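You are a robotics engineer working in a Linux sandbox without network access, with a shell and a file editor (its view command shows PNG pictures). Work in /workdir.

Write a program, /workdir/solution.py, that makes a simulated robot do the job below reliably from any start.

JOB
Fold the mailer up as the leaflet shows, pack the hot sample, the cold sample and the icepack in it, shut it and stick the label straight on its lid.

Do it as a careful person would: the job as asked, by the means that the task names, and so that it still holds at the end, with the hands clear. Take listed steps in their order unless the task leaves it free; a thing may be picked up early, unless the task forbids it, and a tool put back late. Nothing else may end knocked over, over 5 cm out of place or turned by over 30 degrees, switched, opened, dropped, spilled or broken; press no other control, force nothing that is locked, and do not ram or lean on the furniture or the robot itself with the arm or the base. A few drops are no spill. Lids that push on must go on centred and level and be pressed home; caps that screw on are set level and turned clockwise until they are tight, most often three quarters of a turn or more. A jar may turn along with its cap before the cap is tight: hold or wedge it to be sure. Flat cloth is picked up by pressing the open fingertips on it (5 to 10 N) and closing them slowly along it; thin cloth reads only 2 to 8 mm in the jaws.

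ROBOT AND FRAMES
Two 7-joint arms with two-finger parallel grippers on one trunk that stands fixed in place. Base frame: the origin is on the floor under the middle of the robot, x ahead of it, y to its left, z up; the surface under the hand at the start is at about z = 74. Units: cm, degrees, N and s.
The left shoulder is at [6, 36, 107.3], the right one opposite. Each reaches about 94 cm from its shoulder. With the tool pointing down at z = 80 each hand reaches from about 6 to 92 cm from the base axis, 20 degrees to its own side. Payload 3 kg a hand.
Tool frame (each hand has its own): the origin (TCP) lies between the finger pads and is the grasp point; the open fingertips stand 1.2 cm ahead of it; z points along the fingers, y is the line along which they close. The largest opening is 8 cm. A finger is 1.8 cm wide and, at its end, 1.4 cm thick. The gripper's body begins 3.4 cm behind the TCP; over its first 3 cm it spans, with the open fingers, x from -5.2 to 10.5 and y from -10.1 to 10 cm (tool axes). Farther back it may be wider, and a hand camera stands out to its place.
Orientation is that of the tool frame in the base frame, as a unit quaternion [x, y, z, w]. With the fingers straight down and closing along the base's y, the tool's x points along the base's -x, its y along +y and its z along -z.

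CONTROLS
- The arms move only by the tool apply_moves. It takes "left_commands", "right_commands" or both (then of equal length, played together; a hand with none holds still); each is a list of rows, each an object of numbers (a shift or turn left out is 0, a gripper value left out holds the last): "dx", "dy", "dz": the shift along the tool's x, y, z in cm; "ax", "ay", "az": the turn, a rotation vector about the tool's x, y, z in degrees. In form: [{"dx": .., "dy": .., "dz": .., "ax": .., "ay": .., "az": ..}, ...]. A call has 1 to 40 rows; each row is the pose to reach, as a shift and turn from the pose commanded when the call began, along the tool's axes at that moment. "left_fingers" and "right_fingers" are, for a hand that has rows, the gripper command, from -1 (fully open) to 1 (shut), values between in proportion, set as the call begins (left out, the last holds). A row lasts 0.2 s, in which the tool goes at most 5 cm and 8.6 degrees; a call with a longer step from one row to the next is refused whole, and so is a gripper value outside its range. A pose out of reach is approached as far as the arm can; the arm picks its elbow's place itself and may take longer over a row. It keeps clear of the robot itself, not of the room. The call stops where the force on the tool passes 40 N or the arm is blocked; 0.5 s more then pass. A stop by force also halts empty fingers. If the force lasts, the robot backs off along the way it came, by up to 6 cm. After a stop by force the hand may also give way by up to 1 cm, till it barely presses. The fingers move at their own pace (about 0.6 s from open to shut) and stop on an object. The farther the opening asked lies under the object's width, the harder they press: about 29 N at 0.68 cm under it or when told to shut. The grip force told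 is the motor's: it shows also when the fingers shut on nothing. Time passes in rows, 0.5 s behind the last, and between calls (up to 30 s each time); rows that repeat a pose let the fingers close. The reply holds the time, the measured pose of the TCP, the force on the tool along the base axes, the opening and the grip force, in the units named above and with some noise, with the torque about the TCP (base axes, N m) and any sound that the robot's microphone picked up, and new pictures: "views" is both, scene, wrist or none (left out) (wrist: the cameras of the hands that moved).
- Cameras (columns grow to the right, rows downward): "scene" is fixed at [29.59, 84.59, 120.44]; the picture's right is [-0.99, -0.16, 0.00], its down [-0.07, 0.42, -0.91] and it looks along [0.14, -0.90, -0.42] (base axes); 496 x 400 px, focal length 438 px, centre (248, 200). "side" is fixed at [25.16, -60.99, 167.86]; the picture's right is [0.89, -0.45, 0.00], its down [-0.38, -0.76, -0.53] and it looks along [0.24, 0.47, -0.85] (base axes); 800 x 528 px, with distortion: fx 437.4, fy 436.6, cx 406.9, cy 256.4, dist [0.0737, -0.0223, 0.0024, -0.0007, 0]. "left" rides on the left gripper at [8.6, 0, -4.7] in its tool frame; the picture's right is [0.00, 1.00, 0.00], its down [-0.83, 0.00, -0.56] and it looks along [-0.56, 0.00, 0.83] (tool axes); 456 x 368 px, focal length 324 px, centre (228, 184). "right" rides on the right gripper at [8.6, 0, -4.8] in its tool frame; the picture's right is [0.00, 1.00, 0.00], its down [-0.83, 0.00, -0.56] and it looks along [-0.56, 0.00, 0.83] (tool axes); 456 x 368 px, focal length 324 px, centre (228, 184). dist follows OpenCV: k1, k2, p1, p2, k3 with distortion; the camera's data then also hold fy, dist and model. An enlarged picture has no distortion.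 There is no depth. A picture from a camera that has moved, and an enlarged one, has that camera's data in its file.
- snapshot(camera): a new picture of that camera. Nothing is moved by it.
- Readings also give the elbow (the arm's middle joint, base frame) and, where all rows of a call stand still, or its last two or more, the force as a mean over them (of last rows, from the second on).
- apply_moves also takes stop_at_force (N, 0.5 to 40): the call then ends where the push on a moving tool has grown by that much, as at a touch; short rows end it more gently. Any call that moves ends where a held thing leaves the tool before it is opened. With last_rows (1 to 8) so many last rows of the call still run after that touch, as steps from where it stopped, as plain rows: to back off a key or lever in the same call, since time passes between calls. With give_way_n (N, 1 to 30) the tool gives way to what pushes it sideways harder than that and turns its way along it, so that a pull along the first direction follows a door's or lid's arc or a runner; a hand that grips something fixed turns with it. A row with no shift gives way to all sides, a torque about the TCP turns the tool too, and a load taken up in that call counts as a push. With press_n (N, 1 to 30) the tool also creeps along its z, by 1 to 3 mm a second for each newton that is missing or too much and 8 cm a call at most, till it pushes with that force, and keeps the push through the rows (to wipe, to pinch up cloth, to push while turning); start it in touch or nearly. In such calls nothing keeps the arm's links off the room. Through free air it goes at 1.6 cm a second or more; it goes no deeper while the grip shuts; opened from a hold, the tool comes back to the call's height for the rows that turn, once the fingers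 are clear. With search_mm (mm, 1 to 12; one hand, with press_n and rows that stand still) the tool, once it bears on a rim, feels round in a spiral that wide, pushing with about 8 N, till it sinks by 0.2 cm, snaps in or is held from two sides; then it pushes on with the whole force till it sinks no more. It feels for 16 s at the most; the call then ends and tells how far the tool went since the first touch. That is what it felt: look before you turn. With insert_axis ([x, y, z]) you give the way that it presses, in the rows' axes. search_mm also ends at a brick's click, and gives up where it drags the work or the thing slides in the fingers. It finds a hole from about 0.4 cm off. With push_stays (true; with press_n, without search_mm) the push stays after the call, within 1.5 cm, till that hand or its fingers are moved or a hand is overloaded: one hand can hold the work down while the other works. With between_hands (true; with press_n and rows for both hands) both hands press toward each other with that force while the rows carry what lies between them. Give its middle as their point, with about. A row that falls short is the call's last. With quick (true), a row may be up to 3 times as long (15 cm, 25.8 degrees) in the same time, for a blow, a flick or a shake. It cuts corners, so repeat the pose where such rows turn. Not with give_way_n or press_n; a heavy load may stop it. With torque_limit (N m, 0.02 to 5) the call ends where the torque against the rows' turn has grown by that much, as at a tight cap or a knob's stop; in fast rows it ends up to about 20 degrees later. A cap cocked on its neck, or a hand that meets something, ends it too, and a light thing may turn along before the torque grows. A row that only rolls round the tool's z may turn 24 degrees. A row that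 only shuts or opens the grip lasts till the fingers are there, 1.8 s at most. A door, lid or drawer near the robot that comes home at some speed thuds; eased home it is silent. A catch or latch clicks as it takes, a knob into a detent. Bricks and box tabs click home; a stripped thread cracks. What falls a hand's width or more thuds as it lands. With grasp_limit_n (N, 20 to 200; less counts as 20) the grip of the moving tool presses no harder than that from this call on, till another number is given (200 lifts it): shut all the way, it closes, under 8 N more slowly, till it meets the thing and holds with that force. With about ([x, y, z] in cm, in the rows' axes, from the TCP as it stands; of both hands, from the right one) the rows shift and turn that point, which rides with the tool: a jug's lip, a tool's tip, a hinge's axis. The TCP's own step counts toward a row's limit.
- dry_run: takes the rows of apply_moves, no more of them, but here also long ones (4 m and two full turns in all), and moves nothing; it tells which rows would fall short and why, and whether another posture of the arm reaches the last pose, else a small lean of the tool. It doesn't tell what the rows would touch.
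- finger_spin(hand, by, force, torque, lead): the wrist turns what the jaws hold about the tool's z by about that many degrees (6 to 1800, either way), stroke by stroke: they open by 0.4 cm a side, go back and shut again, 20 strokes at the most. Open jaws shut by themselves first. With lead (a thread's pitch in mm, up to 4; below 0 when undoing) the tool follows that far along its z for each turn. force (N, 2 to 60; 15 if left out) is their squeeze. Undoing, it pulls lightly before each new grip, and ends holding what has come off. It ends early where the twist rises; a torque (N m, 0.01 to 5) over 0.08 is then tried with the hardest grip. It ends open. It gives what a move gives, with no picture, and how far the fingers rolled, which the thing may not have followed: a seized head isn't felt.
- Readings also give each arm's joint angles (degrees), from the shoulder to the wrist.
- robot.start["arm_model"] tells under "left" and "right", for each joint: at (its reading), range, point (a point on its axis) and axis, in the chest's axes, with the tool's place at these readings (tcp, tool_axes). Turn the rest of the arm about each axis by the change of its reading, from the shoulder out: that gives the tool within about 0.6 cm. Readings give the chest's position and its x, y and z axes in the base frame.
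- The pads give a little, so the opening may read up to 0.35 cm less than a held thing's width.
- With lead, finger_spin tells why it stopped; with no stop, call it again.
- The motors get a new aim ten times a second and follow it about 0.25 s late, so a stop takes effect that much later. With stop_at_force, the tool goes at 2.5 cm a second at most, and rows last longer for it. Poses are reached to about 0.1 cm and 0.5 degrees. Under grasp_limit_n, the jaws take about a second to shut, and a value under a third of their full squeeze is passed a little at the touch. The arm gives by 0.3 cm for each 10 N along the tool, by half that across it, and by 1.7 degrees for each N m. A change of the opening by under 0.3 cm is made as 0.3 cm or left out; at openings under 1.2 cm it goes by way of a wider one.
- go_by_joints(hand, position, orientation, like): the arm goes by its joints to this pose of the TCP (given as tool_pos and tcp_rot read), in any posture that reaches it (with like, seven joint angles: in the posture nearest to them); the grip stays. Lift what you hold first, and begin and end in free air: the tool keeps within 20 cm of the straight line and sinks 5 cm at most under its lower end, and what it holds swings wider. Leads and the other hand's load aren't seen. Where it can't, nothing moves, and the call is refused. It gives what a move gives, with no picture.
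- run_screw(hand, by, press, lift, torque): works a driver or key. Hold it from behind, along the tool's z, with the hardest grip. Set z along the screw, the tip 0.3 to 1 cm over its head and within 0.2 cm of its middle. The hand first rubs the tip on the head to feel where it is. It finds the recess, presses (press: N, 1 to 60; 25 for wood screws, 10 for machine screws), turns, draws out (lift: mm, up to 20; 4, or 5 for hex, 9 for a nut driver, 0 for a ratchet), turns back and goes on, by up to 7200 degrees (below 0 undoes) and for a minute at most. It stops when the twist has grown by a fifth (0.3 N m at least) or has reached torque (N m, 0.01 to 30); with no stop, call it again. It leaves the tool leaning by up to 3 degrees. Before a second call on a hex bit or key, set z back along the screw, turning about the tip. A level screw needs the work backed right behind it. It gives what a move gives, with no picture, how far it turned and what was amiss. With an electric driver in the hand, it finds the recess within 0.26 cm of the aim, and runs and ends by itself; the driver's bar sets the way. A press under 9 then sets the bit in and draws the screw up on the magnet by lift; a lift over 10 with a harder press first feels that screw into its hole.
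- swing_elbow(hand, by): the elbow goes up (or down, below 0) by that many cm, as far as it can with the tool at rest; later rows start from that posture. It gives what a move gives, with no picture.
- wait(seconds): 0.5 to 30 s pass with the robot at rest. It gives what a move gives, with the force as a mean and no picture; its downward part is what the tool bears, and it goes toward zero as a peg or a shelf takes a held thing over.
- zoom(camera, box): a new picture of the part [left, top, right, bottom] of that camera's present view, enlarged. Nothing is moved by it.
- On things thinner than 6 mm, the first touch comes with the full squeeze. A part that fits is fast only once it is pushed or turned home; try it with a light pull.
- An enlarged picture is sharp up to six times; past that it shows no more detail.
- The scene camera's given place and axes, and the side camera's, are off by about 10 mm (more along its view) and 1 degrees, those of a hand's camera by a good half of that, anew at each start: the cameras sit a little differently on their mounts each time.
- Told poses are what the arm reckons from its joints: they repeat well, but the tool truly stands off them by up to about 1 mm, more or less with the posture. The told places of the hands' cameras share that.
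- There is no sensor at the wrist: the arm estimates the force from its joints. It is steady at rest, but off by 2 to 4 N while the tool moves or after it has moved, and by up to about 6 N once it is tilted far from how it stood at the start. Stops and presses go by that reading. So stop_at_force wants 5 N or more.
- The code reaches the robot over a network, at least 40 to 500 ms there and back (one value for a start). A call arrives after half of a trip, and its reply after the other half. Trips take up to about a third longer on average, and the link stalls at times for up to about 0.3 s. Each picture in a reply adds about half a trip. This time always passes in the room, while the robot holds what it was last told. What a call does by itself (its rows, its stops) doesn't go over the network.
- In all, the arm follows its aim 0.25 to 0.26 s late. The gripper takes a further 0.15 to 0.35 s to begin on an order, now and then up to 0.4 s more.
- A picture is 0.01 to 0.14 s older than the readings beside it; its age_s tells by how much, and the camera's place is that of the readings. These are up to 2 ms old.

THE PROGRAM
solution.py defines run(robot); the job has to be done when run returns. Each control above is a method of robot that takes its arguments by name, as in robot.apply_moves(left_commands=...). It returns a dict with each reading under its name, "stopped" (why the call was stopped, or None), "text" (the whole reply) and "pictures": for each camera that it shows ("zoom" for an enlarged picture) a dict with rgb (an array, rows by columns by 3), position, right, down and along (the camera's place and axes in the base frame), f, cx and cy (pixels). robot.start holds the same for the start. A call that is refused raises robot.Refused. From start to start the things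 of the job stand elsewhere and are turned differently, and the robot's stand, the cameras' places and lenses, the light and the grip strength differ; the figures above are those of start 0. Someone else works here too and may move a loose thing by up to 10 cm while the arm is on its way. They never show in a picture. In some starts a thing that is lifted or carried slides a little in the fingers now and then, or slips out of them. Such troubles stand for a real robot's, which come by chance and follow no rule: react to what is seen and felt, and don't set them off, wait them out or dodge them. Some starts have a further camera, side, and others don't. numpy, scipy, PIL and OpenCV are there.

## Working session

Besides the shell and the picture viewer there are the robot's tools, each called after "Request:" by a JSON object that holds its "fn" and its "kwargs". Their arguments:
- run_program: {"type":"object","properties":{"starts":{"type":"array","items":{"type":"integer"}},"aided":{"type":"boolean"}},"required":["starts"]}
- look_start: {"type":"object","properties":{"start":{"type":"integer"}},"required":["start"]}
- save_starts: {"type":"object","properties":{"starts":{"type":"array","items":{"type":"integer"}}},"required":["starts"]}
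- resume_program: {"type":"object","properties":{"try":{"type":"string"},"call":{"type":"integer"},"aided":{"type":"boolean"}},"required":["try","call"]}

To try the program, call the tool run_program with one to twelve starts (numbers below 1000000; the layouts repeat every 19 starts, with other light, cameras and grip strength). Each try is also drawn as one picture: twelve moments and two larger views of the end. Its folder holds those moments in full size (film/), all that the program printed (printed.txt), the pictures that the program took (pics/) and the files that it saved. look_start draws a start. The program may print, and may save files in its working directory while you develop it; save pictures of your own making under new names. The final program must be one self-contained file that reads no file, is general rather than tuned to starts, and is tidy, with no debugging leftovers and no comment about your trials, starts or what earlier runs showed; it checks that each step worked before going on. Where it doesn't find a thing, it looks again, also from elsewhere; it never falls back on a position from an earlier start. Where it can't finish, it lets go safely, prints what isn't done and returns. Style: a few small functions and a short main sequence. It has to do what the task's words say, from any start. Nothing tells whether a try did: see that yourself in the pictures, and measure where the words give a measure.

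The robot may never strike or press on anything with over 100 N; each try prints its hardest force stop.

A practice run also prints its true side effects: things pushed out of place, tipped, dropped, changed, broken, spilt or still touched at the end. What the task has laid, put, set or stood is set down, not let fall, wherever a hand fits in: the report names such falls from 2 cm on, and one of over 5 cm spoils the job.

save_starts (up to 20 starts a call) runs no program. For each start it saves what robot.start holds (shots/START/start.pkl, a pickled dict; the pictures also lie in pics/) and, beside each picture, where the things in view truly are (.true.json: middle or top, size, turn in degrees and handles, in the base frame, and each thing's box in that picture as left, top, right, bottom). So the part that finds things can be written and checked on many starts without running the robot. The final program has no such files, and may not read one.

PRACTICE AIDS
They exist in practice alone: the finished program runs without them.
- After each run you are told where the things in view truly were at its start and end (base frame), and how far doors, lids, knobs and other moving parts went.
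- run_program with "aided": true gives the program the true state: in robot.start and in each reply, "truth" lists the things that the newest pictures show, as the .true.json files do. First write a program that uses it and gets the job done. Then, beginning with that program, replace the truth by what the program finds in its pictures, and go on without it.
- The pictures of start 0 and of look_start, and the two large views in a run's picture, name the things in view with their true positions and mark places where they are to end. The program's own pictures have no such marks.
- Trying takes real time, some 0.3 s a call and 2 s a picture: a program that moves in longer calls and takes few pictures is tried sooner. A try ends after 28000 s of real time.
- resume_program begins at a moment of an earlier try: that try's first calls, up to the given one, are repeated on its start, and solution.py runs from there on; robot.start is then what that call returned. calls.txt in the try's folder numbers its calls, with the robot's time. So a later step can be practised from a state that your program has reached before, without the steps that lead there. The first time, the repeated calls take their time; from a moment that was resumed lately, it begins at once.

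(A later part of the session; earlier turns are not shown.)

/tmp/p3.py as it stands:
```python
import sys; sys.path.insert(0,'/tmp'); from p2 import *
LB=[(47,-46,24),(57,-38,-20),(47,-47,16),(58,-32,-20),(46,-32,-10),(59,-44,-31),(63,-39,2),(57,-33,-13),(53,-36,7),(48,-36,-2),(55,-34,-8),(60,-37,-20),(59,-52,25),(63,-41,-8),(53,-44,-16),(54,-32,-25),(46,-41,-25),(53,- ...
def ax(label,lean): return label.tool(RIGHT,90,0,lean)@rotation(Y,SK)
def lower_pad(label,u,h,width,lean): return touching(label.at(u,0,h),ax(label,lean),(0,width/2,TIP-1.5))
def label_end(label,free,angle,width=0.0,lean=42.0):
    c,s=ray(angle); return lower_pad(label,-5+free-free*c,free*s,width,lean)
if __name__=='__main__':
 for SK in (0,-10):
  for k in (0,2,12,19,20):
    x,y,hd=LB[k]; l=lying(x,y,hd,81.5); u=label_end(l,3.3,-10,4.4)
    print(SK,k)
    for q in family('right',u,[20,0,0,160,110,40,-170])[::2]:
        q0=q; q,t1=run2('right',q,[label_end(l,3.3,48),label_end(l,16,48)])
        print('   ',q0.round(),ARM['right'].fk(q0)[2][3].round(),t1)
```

View /tmp/m.jpg

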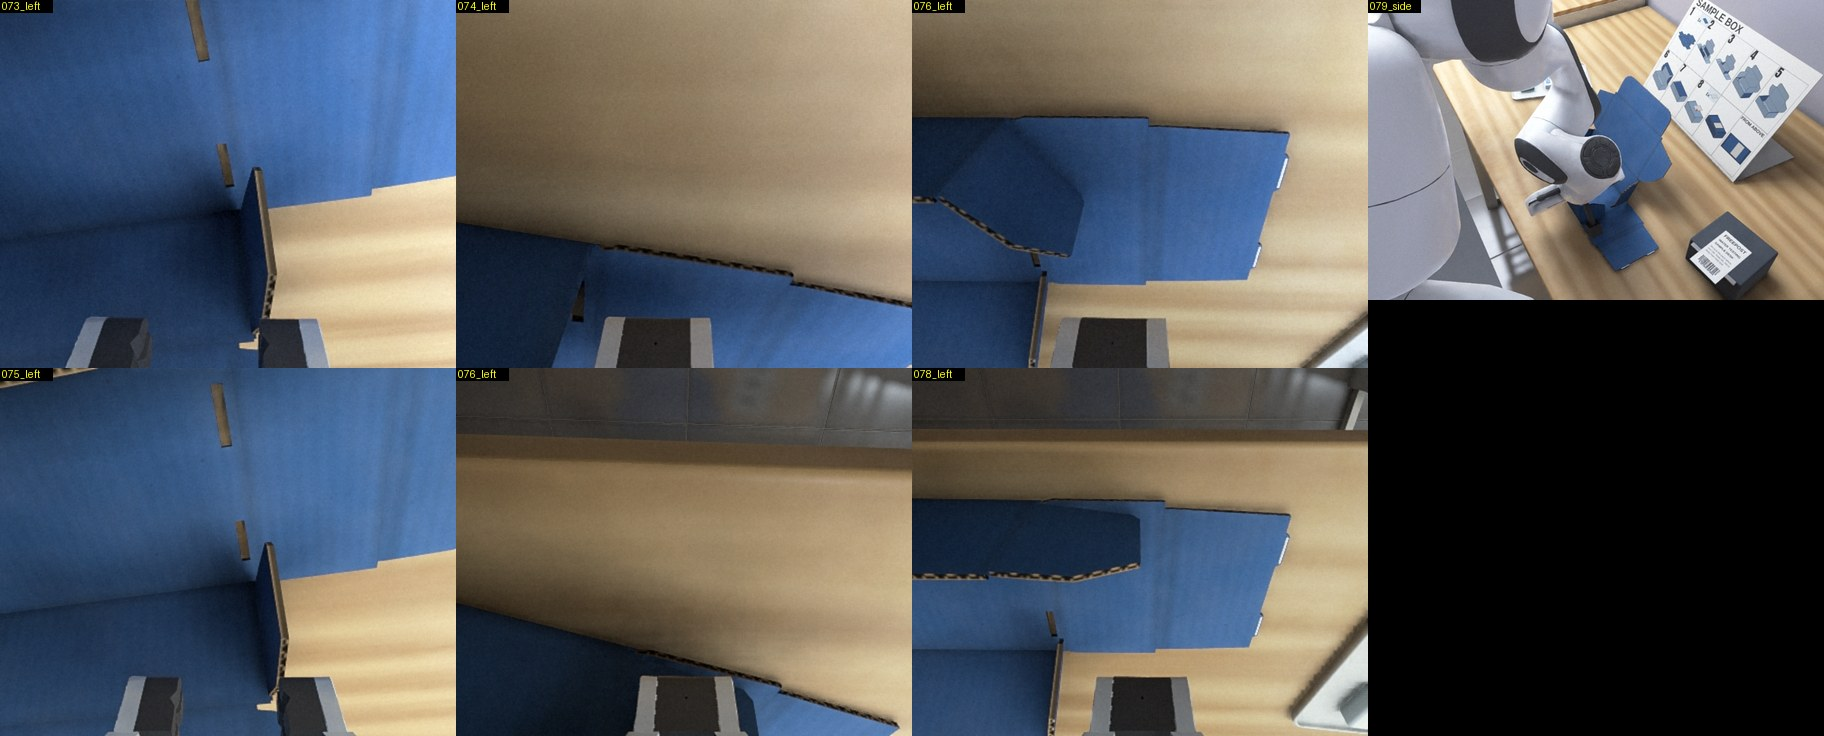

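```bash
cd /workdir; cat > /tmp/f.sh <<'E'
f() { sed -n "/STEP $3 /,/STEP $4 /p" runs/$1_start$2/log.txt | cut -c1-420 | sed -E 's/ q\[[^]]*\] e-?[0-9]+//g; s/ t=[0-9.]+//; s/np.float64//g; s/\(the readings are.*//; s/ (B=(89|9[01])|F=(89|90)|[LR][bf]e=(89|90)|[LR]iw=9[0-9]|[LR]ow=90|[LR]wt=8[0-9])//g; s/^ *([0-9]+) ([a-z_]+:[0-9]+) [a-z_]+:[0-9]+/\1 \2/'; }
E
. /tmp/f.sh; f 097 6 5 7; f 097 9 5 7;  f 097 2 5 7 | head -8; grep -h "40 N" runs/097_start2/log.txt | cut -c1-400;  grep -h "40 N" runs/097_start4/log.txt | cut -c1-400
```

```text
STEP 5 roll in the right side call=121 box[-0.3  0.2 -0. ] 2.0 tilt88 ((33.5), (35.0), (0.0))
  124 stand_up:835 L F[-1, -5, 14] o0.29/37 R* F[-1, 0, -1] o2.99/0 box[-0.3  0.2 -0. ] 2.0 tilt88 
125 regroup:217 L F[-2, -4, 15] o0.29/37 R* F[0, -2, -1] o2.99/0 box[-0.3  0.2 -0. ] 2.0 tilt87 
  126 stand_up:838 L* F[2, -4, 13] o0.29/37 R F[1, 0, 0] o2.99/0 F=91 box[10.8  0.4  0.3] -1.0 tilt2 
STEP 6 stand the box up call=126 box[-0.1  0.5  0.3] -1.0 tilt2 ((33.5), (46.0), (0.0))
  129 crease_tuck:898 L* F[3, -5, 10] o0.29/37 R* F[1, -3, 1] o2.99/0 box[0.  0.5 0.3] -1.0 tilt1 
  130 crease_tuck:899 L F[4, 0, 4] o0.29/37 R* F[1, 0, -1] o6.01/0 box[0.  0.5 0.2] -1.0 tilt1 
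131 pinch:210 L F[1, -1, 3] o0.29/37 R* F[0, 1, 0] o0.25/37 box[0.1 0.6 0.2] 0.0 tilt1 
  132 crease_tuck:901 L F[2, 1, 3] o0.29/37 R* F[2, -1, 6] o0.25/37 B=87 lid=-40 tuck=118 box[0.  0.6 0.2] -1.0 tilt0 
  133 crease_tuck:902 L F[2, 0, 1] o0.29/37 R* F[1, 0, 0] o0.25/37 B=88 lid=-32 tuck=69 box[0.  0.6 0.2] -1.0 tilt0 
  134 crease_tuck:903 L F[2, -3, 2] o0.29/37 R* F[1, -1, 1] o5.0/0 lid=-19 tuck=61 box[-0.1  0.6  0.2] -1.0 tilt0 !!['stopped in row 4 (left hand): the force on the tool passed its limit at 40 N 
FAILED crease the tuck flap Trouble('stopped in row 4 (left hand): the force on the tool passed its limit at 40 N 
STEP 7 crease the tuck flap call=134 box[-0.1  0.7  0.2] -1.0 tilt0 lid=-19 tuck=61 ((33.5), (46.0), (0.0))
STEP 5 roll in the right side call=118 box[ 0.  0. -0.] 0.0 tilt88 Riw=89 Rwt=90 ((23.75), (31.6), (0.0))
  121 stand_up:835 L F[0, 6, 16] o0.28/44 R* F[1, 2, -2] o3.0/0 Riw=89 Rwt=90 box[ 0.  0. -0.] 0.0 tilt88 
122 regroup:217 L F[0, 3, 14] o0.28/44 R* F[0, 1, -2] o3.0/0 Riw=89 Rwt=90 box[ 0.  0. -0.] 0.0 tilt87 
  123 stand_up:838 L* F[-3, -3, 17] o0.28/44 R F[1, -1, 0] o3.0/0 Riw=89 Rwt=90 box[14.3 -0.3  0.2] 0.0 tilt1 
STEP 6 stand the box up call=123 box[-0.1 -0.1  0.2] 0.0 tilt1 Riw=89 Rwt=90 ((23.75), (46.0), (0.0))
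  126 crease_tuck:898 L* F[1, 2, 2] o0.28/44 R* F[0, 0, 0] o3.0/0 Riw=89 box[-0.1  0.   0.2] 0.0 tilt0 !!['stopped in row 3 (left hand): the force on the tool passed its limit at 40 N 
FAILED crease the tuck flap Trouble('stopped in row 3 (left hand): the force on the tool passed its limit at 40 N 
STEP 7 crease the tuck flap call=126 box[ 0.  -0.1  0.2] 0.0 tilt0 Riw=89 ((23.75), (46.0), (0.0))
STEP 5 roll in the right side call=118 box[ 0.   0.1 -0. ] 2.0 tilt87 ((23.5), (31.6), (-0.5))
  121 stand_up:835 L F[-1, 0, 10] o0.29/41 R* F[0, 0, 2] o3.02/0 box[ 0.   0.1 -0. ] 2.0 tilt87 
122 regroup:217 L F[-1, -1, 11] o0.29/40 R* F[0, 0, 0] o3.02/0 box[ 0.   0.1 -0. ] 2.0 tilt87 
  123 stand_up:838 L* F[1, -2, 6] o0.29/41 R F[-2, -1, -1] o3.02/0 box[14.3  0.8  0.3] 0.0 tilt2 
STEP 6 stand the box up call=123 box[-0.1  0.4  0.3] 0.0 tilt2 ((23.5), (46.0), (0.0))
  126 crease_tuck:898 L* F[-2, 1, 24] o0.29/41 R* F[-1, 1, -1] o3.02/0 box[-0.1  0.3  0.2] 0.0 tilt1 
  127 crease_tuck:899 L F[-2, 6, 20] o0.29/41 R* F[1, 1, 0] o6.03/0 box[0.  0.4 0.2] 0.0 tilt1 
128 pinch:210 L F[1, -5, 10] o0.29/41 R* F[0, -1, 0] o0.25/41 box[0.  0.4 0.2] 0.0 tilt1 
  16 t=26.7 shove:568 square_up:583 L* F[0, -1, 0] o0.0/31 q[27, 26, 1, 143, -1, 11, 94] e26 R* F[-1, -1, 5] o0.92/0 q[31, 26, -2, 143, 4, 11, 61] e-25  box[-7.8 10.3  0.2] 10.4 tilt0 !!['stopped in row 9 (right hand): the force on the tool passed its limit at 40 N (the readings are from after the stop); the commanded pose is now the measured one']
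  15 t=26.9 shove:568 square_up:583 L* F[-3, 3, 0] o0.32/0 q[5, 25, 9, 146, -23, 11, 100] e33 R* F[2, -1, 0] o0.0/19 q[33, 37, -1, 118, 2, 25, -24] e-22  box[-2.1 -2.8  0.2] -10.8 tilt0 !!['stopped in row 20 (left hand): the force on the tool passed its limit at 40 N (the readings are from after the stop); the commanded pose is now the measured one']
```

```bash
cd /workdir; . /tmp/f.sh; f 097 13 10 11 | sed -E 's/ (hot|col|ice)\[[^ ]* *[^]]*\][^ ]*//g'; f 097 16 10 11| sed -E 's/ (hot|col|ice)\[[^ ]* *[^]]*\][^ ]*//g'; f 097 7 10 11| sed -E 's/ (hot|col|ice)\[[^ ]* *[^]]*\][^ ]*//g'
```

```text
STEP 10 pack the icepack call=192 box[-0.1 -0.1  0.1] -0.4 tilt0 lid=-19 tuck=60 ((33.5), (46.1), (-1.9))
195 regroup:217 L* F[-1, 1, 2] o5.04/0 R F[0, 0, -2] o7.98/0 tuck=60 box[-0.1 -0.1  0.1] -0.4 tilt0 
   fit [46.11 -1.9   0.39] 0.91 err[0.11 0.1  0.39]
198 regroup:217 L* F[-4, 4, 2] o5.04/0 R F[-1, 0, 0] o7.98/0 lid=-19 tuck=60 box[-0.1 -0.1  0.1] -0.4 tilt0 
199 regroup:217 L F[-3, 4, 0] o5.04/0 R* F[-4, -1, 2] o7.98/0 box[-0.1 -0.1  0.1] -0.4 tilt0 
  200 crease_wings:938 L* F[-5, 6, 0] o5.04/0 R* F[-2, -1, -2] o4.97/0 box[-0.1 -0.1  0.1] -0.4 tilt0 
201 pinch:210 L* F[-4, 6, 0] o0.28/28 R* F[-2, -2, 0] o0.28/28 lid=-19 box[-0.  -0.1  0.2] -0.4 tilt0 
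  202 crease_wings:940 L* F[-2, 4, 3] o0.28/28 R* F[-2, 0, 0] o0.28/28 Lwing=63 lid=-20 Rwing=60 box[-0.   0.1  0.2] -1.4 tilt0 
  203 crease_wings:941 L* F[-4, 4, 0] o4.92/0 R* F[-4, -1, 0] o4.9/0 Lwing=29 lid=-14 Rwing=28 box[-0.4  0.1  0.1] -1.4 tilt0 
  204 crease_wings:943 L* F[-5, 7, 1] o4.95/1 R* F[-4, -4, 1] o4.9/1 Lwing=122 lid=-17 Rwing=94 tuck=60 box[0.3 2.6 0.1] -5.4 tilt0 
  205 crease_wings:945 L* F[-1, 7, 2] o4.67/27 R* F[-6, -2, 0] o3.24/1 Lwing=126 lid=-18 Rwing=131 tuck=60 box[0.2 2.4 0.1] -8.4 tilt0 
  206 crease_wings:945 L* F[-3, 6, 5] o4.58/24 R* F[-6, 0, 3] o2.09/2 Lwing=128 lid=-17 Rwing=159 tuck=60 box[0.3 2.5 0.3] -10.4 tilt1 
  207 crease_wings:945 L* F[-2, 4, 7] o4.53/23 R* F[-6, -1, 3] o1.27/2 Lwing=129 lid=-16 Rwing=170 tuck=60 box[0.3 2.5 0.5] -10.4 tilt3 
  208 crease_wings:945 L* F[-2, 5, 7] o4.51/22 R* F[-6, -3, 7] o0.53/28 Lwing=129 lid=-13 Rwing=172 tuck=60 box[0.3 2.4 0.9] -9.4 tilt7 
FAILED crease the wings Trouble('the wings are not folded onto the lid') 
STEP 11 crease the wings call=208 box[0.3 2.4 0.9] -9.4 tilt7 Lwing=129 lid=-13 Rwing=172 tuck=60 ((33.5), (46.1), (-1.9))
STEP 10 pack the icepack call=179 box[-0.1 -0.1  0.1] -0.2 tilt0 lid=-19 tuck=60 ((23.5), (46.1), (0.4))
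182 regroup:217 L* F[0, 2, 2] o5.04/0 R F[-2, 0, 1] o8.0/0 tuck=60 box[-0.1 -0.1  0.1] -0.2 tilt0 
   fit [46.07  0.32  0.14] 0.97 err[0.07 0.02 0.14]
185 regroup:217 L* F[-1, 0, 2] o5.04/0 R F[-1, 0, -1] o8.0/0 lid=-19 tuck=60 box[-0.1 -0.   0.1] -0.1 tilt0 
186 regroup:217 L F[2, 2, 1] o5.04/0 R* F[-1, 1, 0] o8.0/0 box[-0.1 -0.   0.1] -0.1 tilt0 
  187 crease_wings:938 L* F[1, 3, 1] o5.04/0 R* F[-2, 1, 0] o5.0/0 box[-0.1 -0.   0.1] -0.1 tilt0 
188 pinch:210 L* F[1, 3, 1] o0.28/32 R* F[-2, 0, 0] o0.26/32 box[-0.1 -0.   0.1] -0.1 tilt0 
  189 crease_wings:940 L* F[0, 3, 2] o0.26/32 R* F[-2, -1, 0] o0.28/32 Lwing=62 Rwing=62 box[0.  0.1 0.2] -0.1 tilt0 
  190 crease_wings:941 L* F[0, 2, -1] o4.88/0 R* F[-2, 1, -3] o4.88/0 Lwing=29 Rwing=29 box[-0.6  0.3  0.1] 1.9 tilt0 
  191 crease_wings:943 L* F[1, 4, 0] o4.88/0 R* F[-3, -2, -2] o4.9/0 Lwing=94 lid=-18 Rwing=126 tuck=60 box[ 0.  -2.7  0.1] 5.9 tilt0 
  192 crease_wings:945 L* F[-2, 3, 0] o3.22/2 R* F[-1, -1, -1] o4.68/33 Lwing=132 lid=-19 Rwing=126 tuck=60 box[-0.1 -2.6  0.2] 8.9 tilt0 
  193 crease_wings:945 L* F[-2, 2, -1] o2.06/2 R* F[0, -1, 2] o4.58/32 Lwing=162 lid=-16 Rwing=128 tuck=60 box[-0.2 -2.7  0.5] 10.9 tilt3 
  194 crease_wings:945 L* F[-4, 3, 2] o1.24/2 R* F[0, 0, 3] o4.52/32 Lwing=170 lid=-15 Rwing=129 tuck=60 box[-0.1 -2.7  0.7] 10.9 tilt5 
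  195 crease_wings:945 L* F[-5, 2, 5] o0.5/32 R* F[2, 1, 4] o4.56/32 Lwing=172 lid=-10 Rwing=128 tuck=60 box[-0.2 -2.6  1.2] 8.9 tilt10 
FAILED crease the wings Trouble('the wings are not folded onto the lid') 
STEP 11 crease the wings call=195 box[-0.2 -2.6  1.2] 8.9 tilt10 Lwing=172 lid=-10 Rwing=128 tuck=60 ((23.5), (46.1), (0.3))
STEP 10 pack the icepack call=179 box[-0.1 -0.3  0.1] -0.8 tilt0 lid=-18 tuck=60 ((28.5), (46.2), (0.4))
182 regroup:217 L* F[0, 1, -2] o5.06/0 R F[-1, 1, 0] o8.0/0 tuck=60 box[-0.1 -0.3  0.1] -0.8 tilt0 
   fit [46.19  0.32  0.79] 0.95 err[0.09 0.22 0.79]
185 regroup:217 L* F[0, 2, -1] o5.06/0 R F[-2, 1, 0] o8.0/0 lid=-18 tuck=60 box[-0.1 -0.2  0.1] -0.8 tilt0 
186 regroup:217 L F[1, 3, -1] o5.06/0 R* F[-5, 0, 1] o8.0/0 box[-0.1 -0.2  0.1] -0.8 tilt0 
  187 crease_wings:938 L* F[0, 3, -1] o5.06/0 R* F[-4, 0, 1] o4.99/0 box[-0.1 -0.2  0.1] -0.8 tilt0 
188 pinch:210 L* F[0, 3, -1] o0.28/29 R* F[-4, 0, 2] o0.28/29 box[-0.2 -0.2  0.2] -0.8 tilt0 
  189 crease_wings:940 L* F[-1, 4, -1] o0.28/29 R* F[-1, 0, 1] o0.28/29 Lwing=63 lid=-20 Rwing=60 box[0.  0.1 0.2] -1.8 tilt0 
  190 crease_wings:941 L* F[0, 2, 0] o4.9/0 R* F[-4, 0, 1] o4.9/0 Lwing=30 Rwing=28 box[-0.4 -0.   0.1] -2.8 tilt0 
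  191 crease_wings:943 L* F[-1, 8, 1] o4.92/1 R* F[-4, -3, 0] o4.9/0 Lwing=130 lid=-17 Rwing=94 tuck=60 box[-0.1  2.6  0.1] -5.8 tilt0 
  192 crease_wings:945 L* F[4, 5, 2] o4.3/29 R* F[-7, -1, 2] o3.24/1 Lwing=134 lid=-18 Rwing=133 tuck=60 box[-0.1  2.3  0.1] -7.8 tilt0 
  193 crease_wings:945 L* F[2, 4, 7] o4.16/27 R* F[-7, 0, 1] o2.09/2 Lwing=136 lid=-19 Rwing=160 tuck=60 box[0.1 2.4 0.2] -9.8 tilt0 
  194 crease_wings:945 L* F[2, 6, -1] o1.01/1 R* F[-5, -2, 2] o1.22/1 Lwing=170 lid=-23 Rwing=163 tuck=60 box[-0.7  1.1  0.3] -1.8 tilt1 !!['stopped in row 3 (left hand): the held thing left the tool; the commanded pose is now the measured one']
  195 crease_wings:945 L* F[2, 4, -1] o1.03/2 R* F[-5, -1, 2] o1.22/0 Lwing=170 lid=-23 Rwing=161 tuck=60 box[-0.8  1.1  0.3] -0.8 tilt1 
  196 crease_wings:945 L* F[0, 4, 1] o0.78/22 R* F[-5, -1, 3] o0.53/29 Lwing=172 lid=-20 Rwing=172 tuck=60 box[-0.4  1.   0.3] -0.8 tilt1 
STEP 11 crease the wings call=196 box[-0.4  1.   0.2] -0.8 tilt1 Lwing=172 lid=-20 Rwing=172 tuck=60 ((28.5), (46.2), (0.3))
```

```bash
cd /workdir; ls; ls dev dev/src; cat dev/src/p1.py
```

```text
__pycache__
dev
dump.py
pics
runs
shots
solution.py
start0
dev:
__pycache__
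arms.py
e18.py
e19.py
e24.py
e25.py
e26.py
e27.py
e30.py
e31.py
e32.py
e33.py
e34.py
e35.py
e36.py
e37.py
e38.py
e39.py
e40.py
e41.py
e42.py
e43.py
e44.py
e45.py
e46.py
e47.py
e48.py
e49.py
e50.py
e51.py
e52.py
e53.py
e54.py
e55.py
e56.py
e57.py
e58.py
e59.py
e60.py
e61.py
e62.py
e63.py
e64.py
e65.py
e66.py
e67.py
e68.py
e69.py
e70.py
e71.py
e72.py
e73.py
e74.py
emu.py
harness.py
kin.py
layouts.py
lg.py
lib0.py
lib1.py
mk.sh
mk2.sh
mock.py
mockall.sh
mont.py
ortho.py
pics.py
post.py
routeplot.py
sol.py
src
src_095
src_096
steps.py
t1.py
t2.py
vis.py
x1.py

dev/src:
p1.py
p2.py
p3.py
p4.py
"""Fold the mailer, pack the two samples and the icepack, shut it and stick the label on its lid.

Lengths are in cm, angles in degrees. A side is +1 (left) or -1 (right), for the hands and for the mailer's halves.
The mailer's frame lies under the middle of its floor: u points from the front wall to the lid, v to the left, w up.
"""
import re
from contextlib import suppress

import cv2
import numpy as np
from scipy.ndimage import distance_transform_edt, gaussian_filter, map_coordinates
from scipy.optimize import least_squares
from scipy.spatial.transform import Rotation

LEFT, RIGHT = 1, -1
HAND = {LEFT: "left", RIGHT: "right"}
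X, Y, UP = np.eye(3)
SHOULDER = {LEFT: np.array([6, 36, 107.3]), RIGHT: np.array([6, -36, 107.3])}
TABLE = 74.0
TRIES = 4

# The mailer: card thickness, height of the creases in it, half sizes of the floor, height of the walls.
CARD, CREASE, FRONT, FLANK, WALL = 0.28, 0.14, 5.9, 10.3, 6.3
LID, LID_TOP = 11.5, 6.5

# The gripper: how far the tips stand ahead of the tool point, and a finger's half width and thickness.
TIP, FINGER_X, FINGER_Y = 1.2, 0.875, 1.4
SHUT, OPEN = 0.0, 8.0

# Joint angles with the elbow high: the camera turned to the robot, turned outwards, and reaching in from the side.
PLAIN = [25, -15, 0, 150, 0, 40, 25]
CAMERA_OUT = [24, -10, -8, 149, 0, 42, -73]
SIDEWAYS = [41, 15, -25, 139, 86, 53, 36]


class Trouble(Exception):
    """A step has gone wrong."""


class Missed(Trouble):
    """A step has gone wrong in such a way that it can be begun again."""


# ---------------------------------------------------------------------------------------------------------- geometry

def rotation(axis, angle):
    return Rotation.from_rotvec(np.radians(angle) * np.asarray(axis)).as_matrix()


def ray(angle):
    return np.array([np.cos(np.radians(angle)), np.sin(np.radians(angle))])


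def rectangle(u0, u1, v0, v1):
    return np.array([(u0, v0), (u0, v1), (u1, v1), (u1, v0)], float)


def mirrored(half):
    return np.array(half + [(u, -v) for u, v in half[::-1]])


class Frame:
    """A place with three axes u, v, w: that of a thing, a camera or a tool."""

    def __init__(self, origin, axes):
        self.origin, self.axes = np.asarray(origin, float), axes
        self.u, self.v, self.w = axes.T
        self.x, self.y = self.origin[:2]
        self.heading = np.degrees(np.arctan2(self.u[1], self.u[0]))

    def at(self, u, v, w):
        return self.origin + self.axes @ (u, v, w)

    def spread(self, points):
        """Points (u, v) of this frame's plane, in the base frame."""
        return self.origin + points @ self.axes[:, :2].T

    def local(self, point):
        return (point - self.origin) @ self.axes

    def shifted(self, u=0.0, v=0.0, w=0.0):
        return Frame(self.at(u, v, w), self.axes)

    def moved(self, offset):
        return Frame(self.origin + offset, self.axes)

    def turned(self, axis, angle, pivot):
        turn = rotation(axis, angle)
        return Frame(pivot + turn @ (self.origin - pivot), turn @ self.axes)

    def way_to(self, other):
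        """The shift and the rotation vector that lead to the other frame, in this frame's axes."""
        return self.local(other.origin), Rotation.from_matrix(self.axes.T @ other.axes).as_rotvec(degrees=True)

    def apart(self, other):
        return [np.linalg.norm(part) for part in self.way_to(other)]

    def towards(self, other, share):
        shift, turn = self.way_to(other)
        return Frame(self.at(*share * shift), self.axes @ rotation(turn, share))

    def tool(self, side, yaw=0.0, out=0.0, back=0.0):
        """Axes of a tool pointing down, its camera turned outwards by yaw, leaning outwards and back."""
        down = np.column_stack([-self.u, self.v, -self.w])
        return rotation(self.v, -back) @ rotation(self.u, -side * out) @ rotation(self.w, -side * yaw) @ down


def lying(x, y, heading=0.0, z=TABLE):
    return Frame((x, y, z), rotation(UP, heading))


def touching(point, axes, spot=(0, 0, TIP)):
    """The tool pose that brings a spot of the tool to a point."""
    return Frame(point - axes @ spot, axes)


def viewing(side, target, distance, yaw=0.0, tilt=0.0):
    """The tool pose from which its camera looks at a target, tilted from straight down."""
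    axes = lying(0, 0).tool(side, yaw) @ rotation(Y, 34 - tilt)
    return touching(np.asarray(target), axes, (8.6 - 0.56 * distance, 0, -4.7 + 0.83 * distance))


# -------------------------------------------------------------------------------------------------------------- arms

class Arms:
    """Moves both hands along tool poses given in the base frame."""

    def __init__(self, robot):
        self.robot, self.reading, self.clicks = robot, robot.start, 0
        self.aim = {side: self.pose(side) for side in HAND}
        self.mount = {side: np.zeros(6) for side in HAND}
        self.gain = {}

    def pose(self, side):
        turn = Rotation.from_quat(self.reading[HAND[side] + "_tcp_rot"])
        return Frame(self.reading[HAND[side] + "_tool_pos"], turn.as_matrix())

    def opening(self, side):
        return self.reading[HAND[side] + "_opening"]

    def view(self, side):
        picture = self.robot.snapshot(camera=HAND[side])["pictures"][HAND[side]]
        if side not in self.gain:
            self.gain[side] = balance(np.asarray(picture["rgb"], np.float32))
        return View(picture, self.gain[side], self.mount[side])

    def look(self, *sides):
        return [self.view(side) for side in sides]

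    def rows(self, paths, step, turn, least):
        """Cut the hands' paths into common rows of at most the given step and turn."""
        rows, last = [], self.aim
        for i in range(max(map(len, paths.values()))):
            goal = {side: path[min(i, len(path) - 1)] for side, path in paths.items()}
            ways = np.array([last[side].apart(goal[side]) for side in goal])
            count = max(least, int(np.ceil((ways / (step, turn)).max())))
            rows += [{side: last[side].towards(goal[side], (k + 1) / count) for side in goal} for k in range(count)]
            last = goal
        return rows

    def send(self, rows, grips, **options):
        """Play the rows; returns why they were cut short, if they were."""
        orders = {HAND[side] + "_fingers": 1 - width / 4 for side, width in grips.items()}
        for side in rows[0]:
            ways = [np.concatenate(self.aim[side].way_to(row[side])).tolist() for row in rows]
            orders[HAND[side] + "_commands"] = [dict(zip(("dx", "dy", "dz", "ax", "ay", "az"), way)) for way in ways]
        return self.note(self.robot.apply_moves(**orders, **options), rows[-1])

    def note(self, reading, aims):
        self.reading = reading
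        self.clicks += "".join(re.findall("heard.*", reading["text"])).count("click")
        cut = reading["stopped"] or "".join(re.findall("out of reach.*", reading["text"]))
        self.aim.update({side: self.pose(side) for side in (HAND if reading["stopped"] else aims)} if cut else aims)
        return cut

    def move(self, paths, grips=None, step=4.8, turn=8.3, rows=1, slip=None):
        """Lead hands along their paths together. If a thing leaves the fingers, raise slip, or without one go on."""
        plan = self.rows(paths, step, turn, rows)
        while plan:
            resting = dict(self.aim)
            cut = self.send(plan[:40], {side: float(width) for side, width in (grips or {}).items()})
            done = int(re.search(r"row (\d+)|$", cut)[1] or 0)
            if not cut:
                plan = plan[40:]
            elif "held thing" in cut and slip:
                raise slip("it slipped from the fingers")
            elif "held thing" in cut:
                plan = self.rejoin(plan[done:] or plan[-1:], resting)
            elif re.search(r"short by 0\.\d+ cm and [0-5]\.", cut):
                plan = plan[done:] and self.rejoin(plan[done:], resting)
            else:
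                raise Trouble(cut)

    def rejoin(self, rows, resting):
        """The rows that are left after a stop, with a hand that has none going back to where it rested."""
        return self.rows({side: [row.get(side, resting[side]) for row in rows] for side in HAND}, 4.8, 8.3, 1)

    def go(self, side, *poses, grip=None, **options):
        self.move({side: poses}, None if grip is None else {side: grip}, **options)

    def both(self, path, grip=None, **options):
        grips = None if grip is None else dict.fromkeys(HAND, grip)
        self.move({side: path(side) for side in HAND}, grips, **options)

    def grip(self, width, *sides):
        self.move({side: [self.aim[side]] for side in sides}, dict.fromkeys(sides, width), rows=4)

    def pinch(self, *sides, failure=Trouble):
        """Shut the fingers and make sure that card is between them, be it a little aslant."""
        self.grip(SHUT, *sides)
        if not all(0.15 < self.opening(side) < 1.1 for side in sides):
            raise failure("the fingers did not get hold of the card")

    def regroup(self, side, pose, posture):
        """Go to a pose in free air, if possible in a posture that leaves the joints room for what follows."""
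        try:
            reading = self.robot.go_by_joints(hand=HAND[side], position=pose.origin.tolist(), like=posture,
                                              orientation=Rotation.from_matrix(pose.axes).as_quat().tolist())
        except self.robot.Refused:
            return self.go(side, pose)
        cut = self.note(reading, {side: pose})
        if cut:
            raise Trouble(cut)

    def withdraw(self):
        """Set down what the left hand may be carrying, let go of everything and lift both hands clear."""
        if self.opening(LEFT) > 3 and self.reading["left_gripper_force"] > 10:
            down = self.aim[LEFT].moved((TABLE + 2.3 - self.aim[LEFT].origin[2]) * UP)
            self.send(self.rows({LEFT: [down]}, 1, 8, 1)[:40], {}, stop_at_force=6)
        for side in HAND:
            back = self.aim[side].shifted(w=-3)
            way_out = [self.aim[side]] * 4 + [back, back.moved(max(0, TABLE + 14 - back.origin[2]) * UP)]
            self.send(self.rows({side: way_out}, 3, 8, 1), {side: min(self.opening(side) + 1.5, OPEN)})
```

```bash
cd /workdir; cat dev/src/p3.py
```

```text
# ------------------------------------------------------------------------------------------------- room on the table

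HAND_PLAN = np.array([(-5.2, -2), (-5.2, 2), (-3, 10.2), (3, 10.2), (11, 2), (11, -2), (3, -10.2), (-3, -10.2)])
YAWS = np.arange(85, -66, -10)
NOTCH = (13.3, 14.35)
SHOVING_PLAN = mirrored([(-12.2, 13), (-10.4, 15.5), (-6, 16), (-5.4, 23.5), (5.4, 23.5), (6, 16), (14.6, 16.2),
                         (21.1, 14.6), (23.5, 9.2), (29.4, 8.3)])


class Room:
    """The table's near edge, and how far each spot on the table is from what stands there besides the mailer."""
    CELL, CORNER = 0.25, np.array([5, -60])

    def __init__(self, views, blank):
        xs, ys = np.arange(self.CORNER[0], 100, self.CELL), np.arange(self.CORNER[1], 60, self.CELL)
        bare = votes(views, wood, grid(xs, ys, TABLE))
        rise = np.convolve(bare[xs < 45][:, abs(ys) < 35].mean(1), [0.25] * 4 + [-0.25] * 4, "valid")
        if rise.max() < 0.6:
            raise Missed("the table's edge was not seen")
        self.edge = xs[rise.argmax() + 4]
        taken = np.uint8((bare == -1) & (xs > self.edge + 1)[:, None])
        cv2.fillPoly(taken, [np.int32((blank.spread(BLANK)[:, :2] - self.CORNER)[:, ::-1] / self.CELL + 0.5)], 0)
        taken = cv2.morphologyEx(taken, cv2.MORPH_OPEN, np.ones((9, 9)))
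        self.free = self.CELL * (distance_transform_edt(1 - taken) - distance_transform_edt(taken))

    def crowding(self, places, outline, margin=1.5):
        """For places (x, y, heading): by how much the outline there comes nearer to other things than the margin."""
        u, v = np.vstack([outline, along(outline, 1.0)[0]]).T
        x, y, heading = np.moveaxis(np.asarray(places, float), -1, 0)[..., None]
        cos, sin = ray(heading)
        cells = [(x + cos * u - sin * v - self.CORNER[0]) / self.CELL, (y + sin * u + cos * v - self.CORNER[1]) / self.CELL]
        return (margin - map_coordinates(self.free, cells, order=1, mode="nearest").min(-1)).clip(0)

    def station(self, outline, xs, closest, start=None):
        """A place square to the robot where the outline has room, also on the way from start.

        The nearer its x comes to the closest that the arms can work at, the nearer it keeps to the robot's middle.
        """
        places = np.array([(x, y, 0) for x in xs for y in np.arange(-12, 8, 0.5) if abs(y) < 3 + 2 * (x - closest)])
        cost = self.crowding(places, outline) ** 2 + 0.04 * abs(places[:, 1]) + 0.04 * abs(places[:, 0] - xs[0])
        if start:
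            cost += self.crowding((places + (start.x, start.y, 0)) / 2, outline, 0.5) ** 2
        return lying(*places[cost.argmin()])

    def hand_crowding(self, side, routes):
        """For each of the yaws and routes: how crowded, at worst, a hand is that stands in the blank's notch."""
        x, y, heading = np.moveaxis(routes, -1, 0)
        dx, dy = NOTCH[0] * ray(heading) + side * NOTCH[1] * ray(heading + 90)
        places = np.stack(np.broadcast_arrays(x + dx, y + dy, 180 - side * YAWS[:, None, None]), -1)
        return self.crowding(places, HAND_PLAN, 3).max(-1) - 0.002 * YAWS[:, None]

    def route(self, start, goal):
        """A way for the flat blank with one bend that keeps it off other things, and the yaws of the hands on it."""
        start, goal = np.array(start), np.array(goal)
        bends = np.array([(start + goal) / 2 + (dx, dy, turn * (goal - start)[2]) for dx in range(-8, 9, 2)
                          for dy in range(-12, 11, 2) for turn in (-0.5, -0.25, 0, 0.25, 0.5)])
        bends = bends[bends[:, 0] > self.edge + 7.5]
        routes = np.hstack([np.linspace(*leg, 9, axis=1) for leg in ((start, bends), (bends, goal))])
        lengths = sum(np.linalg.norm((bends - end) * (1, 1, 0.3), axis=1) for end in (start, goal))
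        crowded = self.crowding(routes, SHOVING_PLAN, 2.5)
        hands = {side: self.hand_crowding(side, routes) for side in HAND}
        best = ((crowded ** 2).sum(1) + hands[RIGHT].min(0).clip(0) ** 2 + 0.2 * lengths).argmin()
        return [lying(*place) for place in routes[best]], {side: YAWS[hands[side][:, best].argmin()] for side in HAND}


class Job:
    """What the steps share."""

    def __init__(self, robot):
        self.arms, self.attempt = Arms(robot), 0
        self.room = self.box = self.camera_side = None
```

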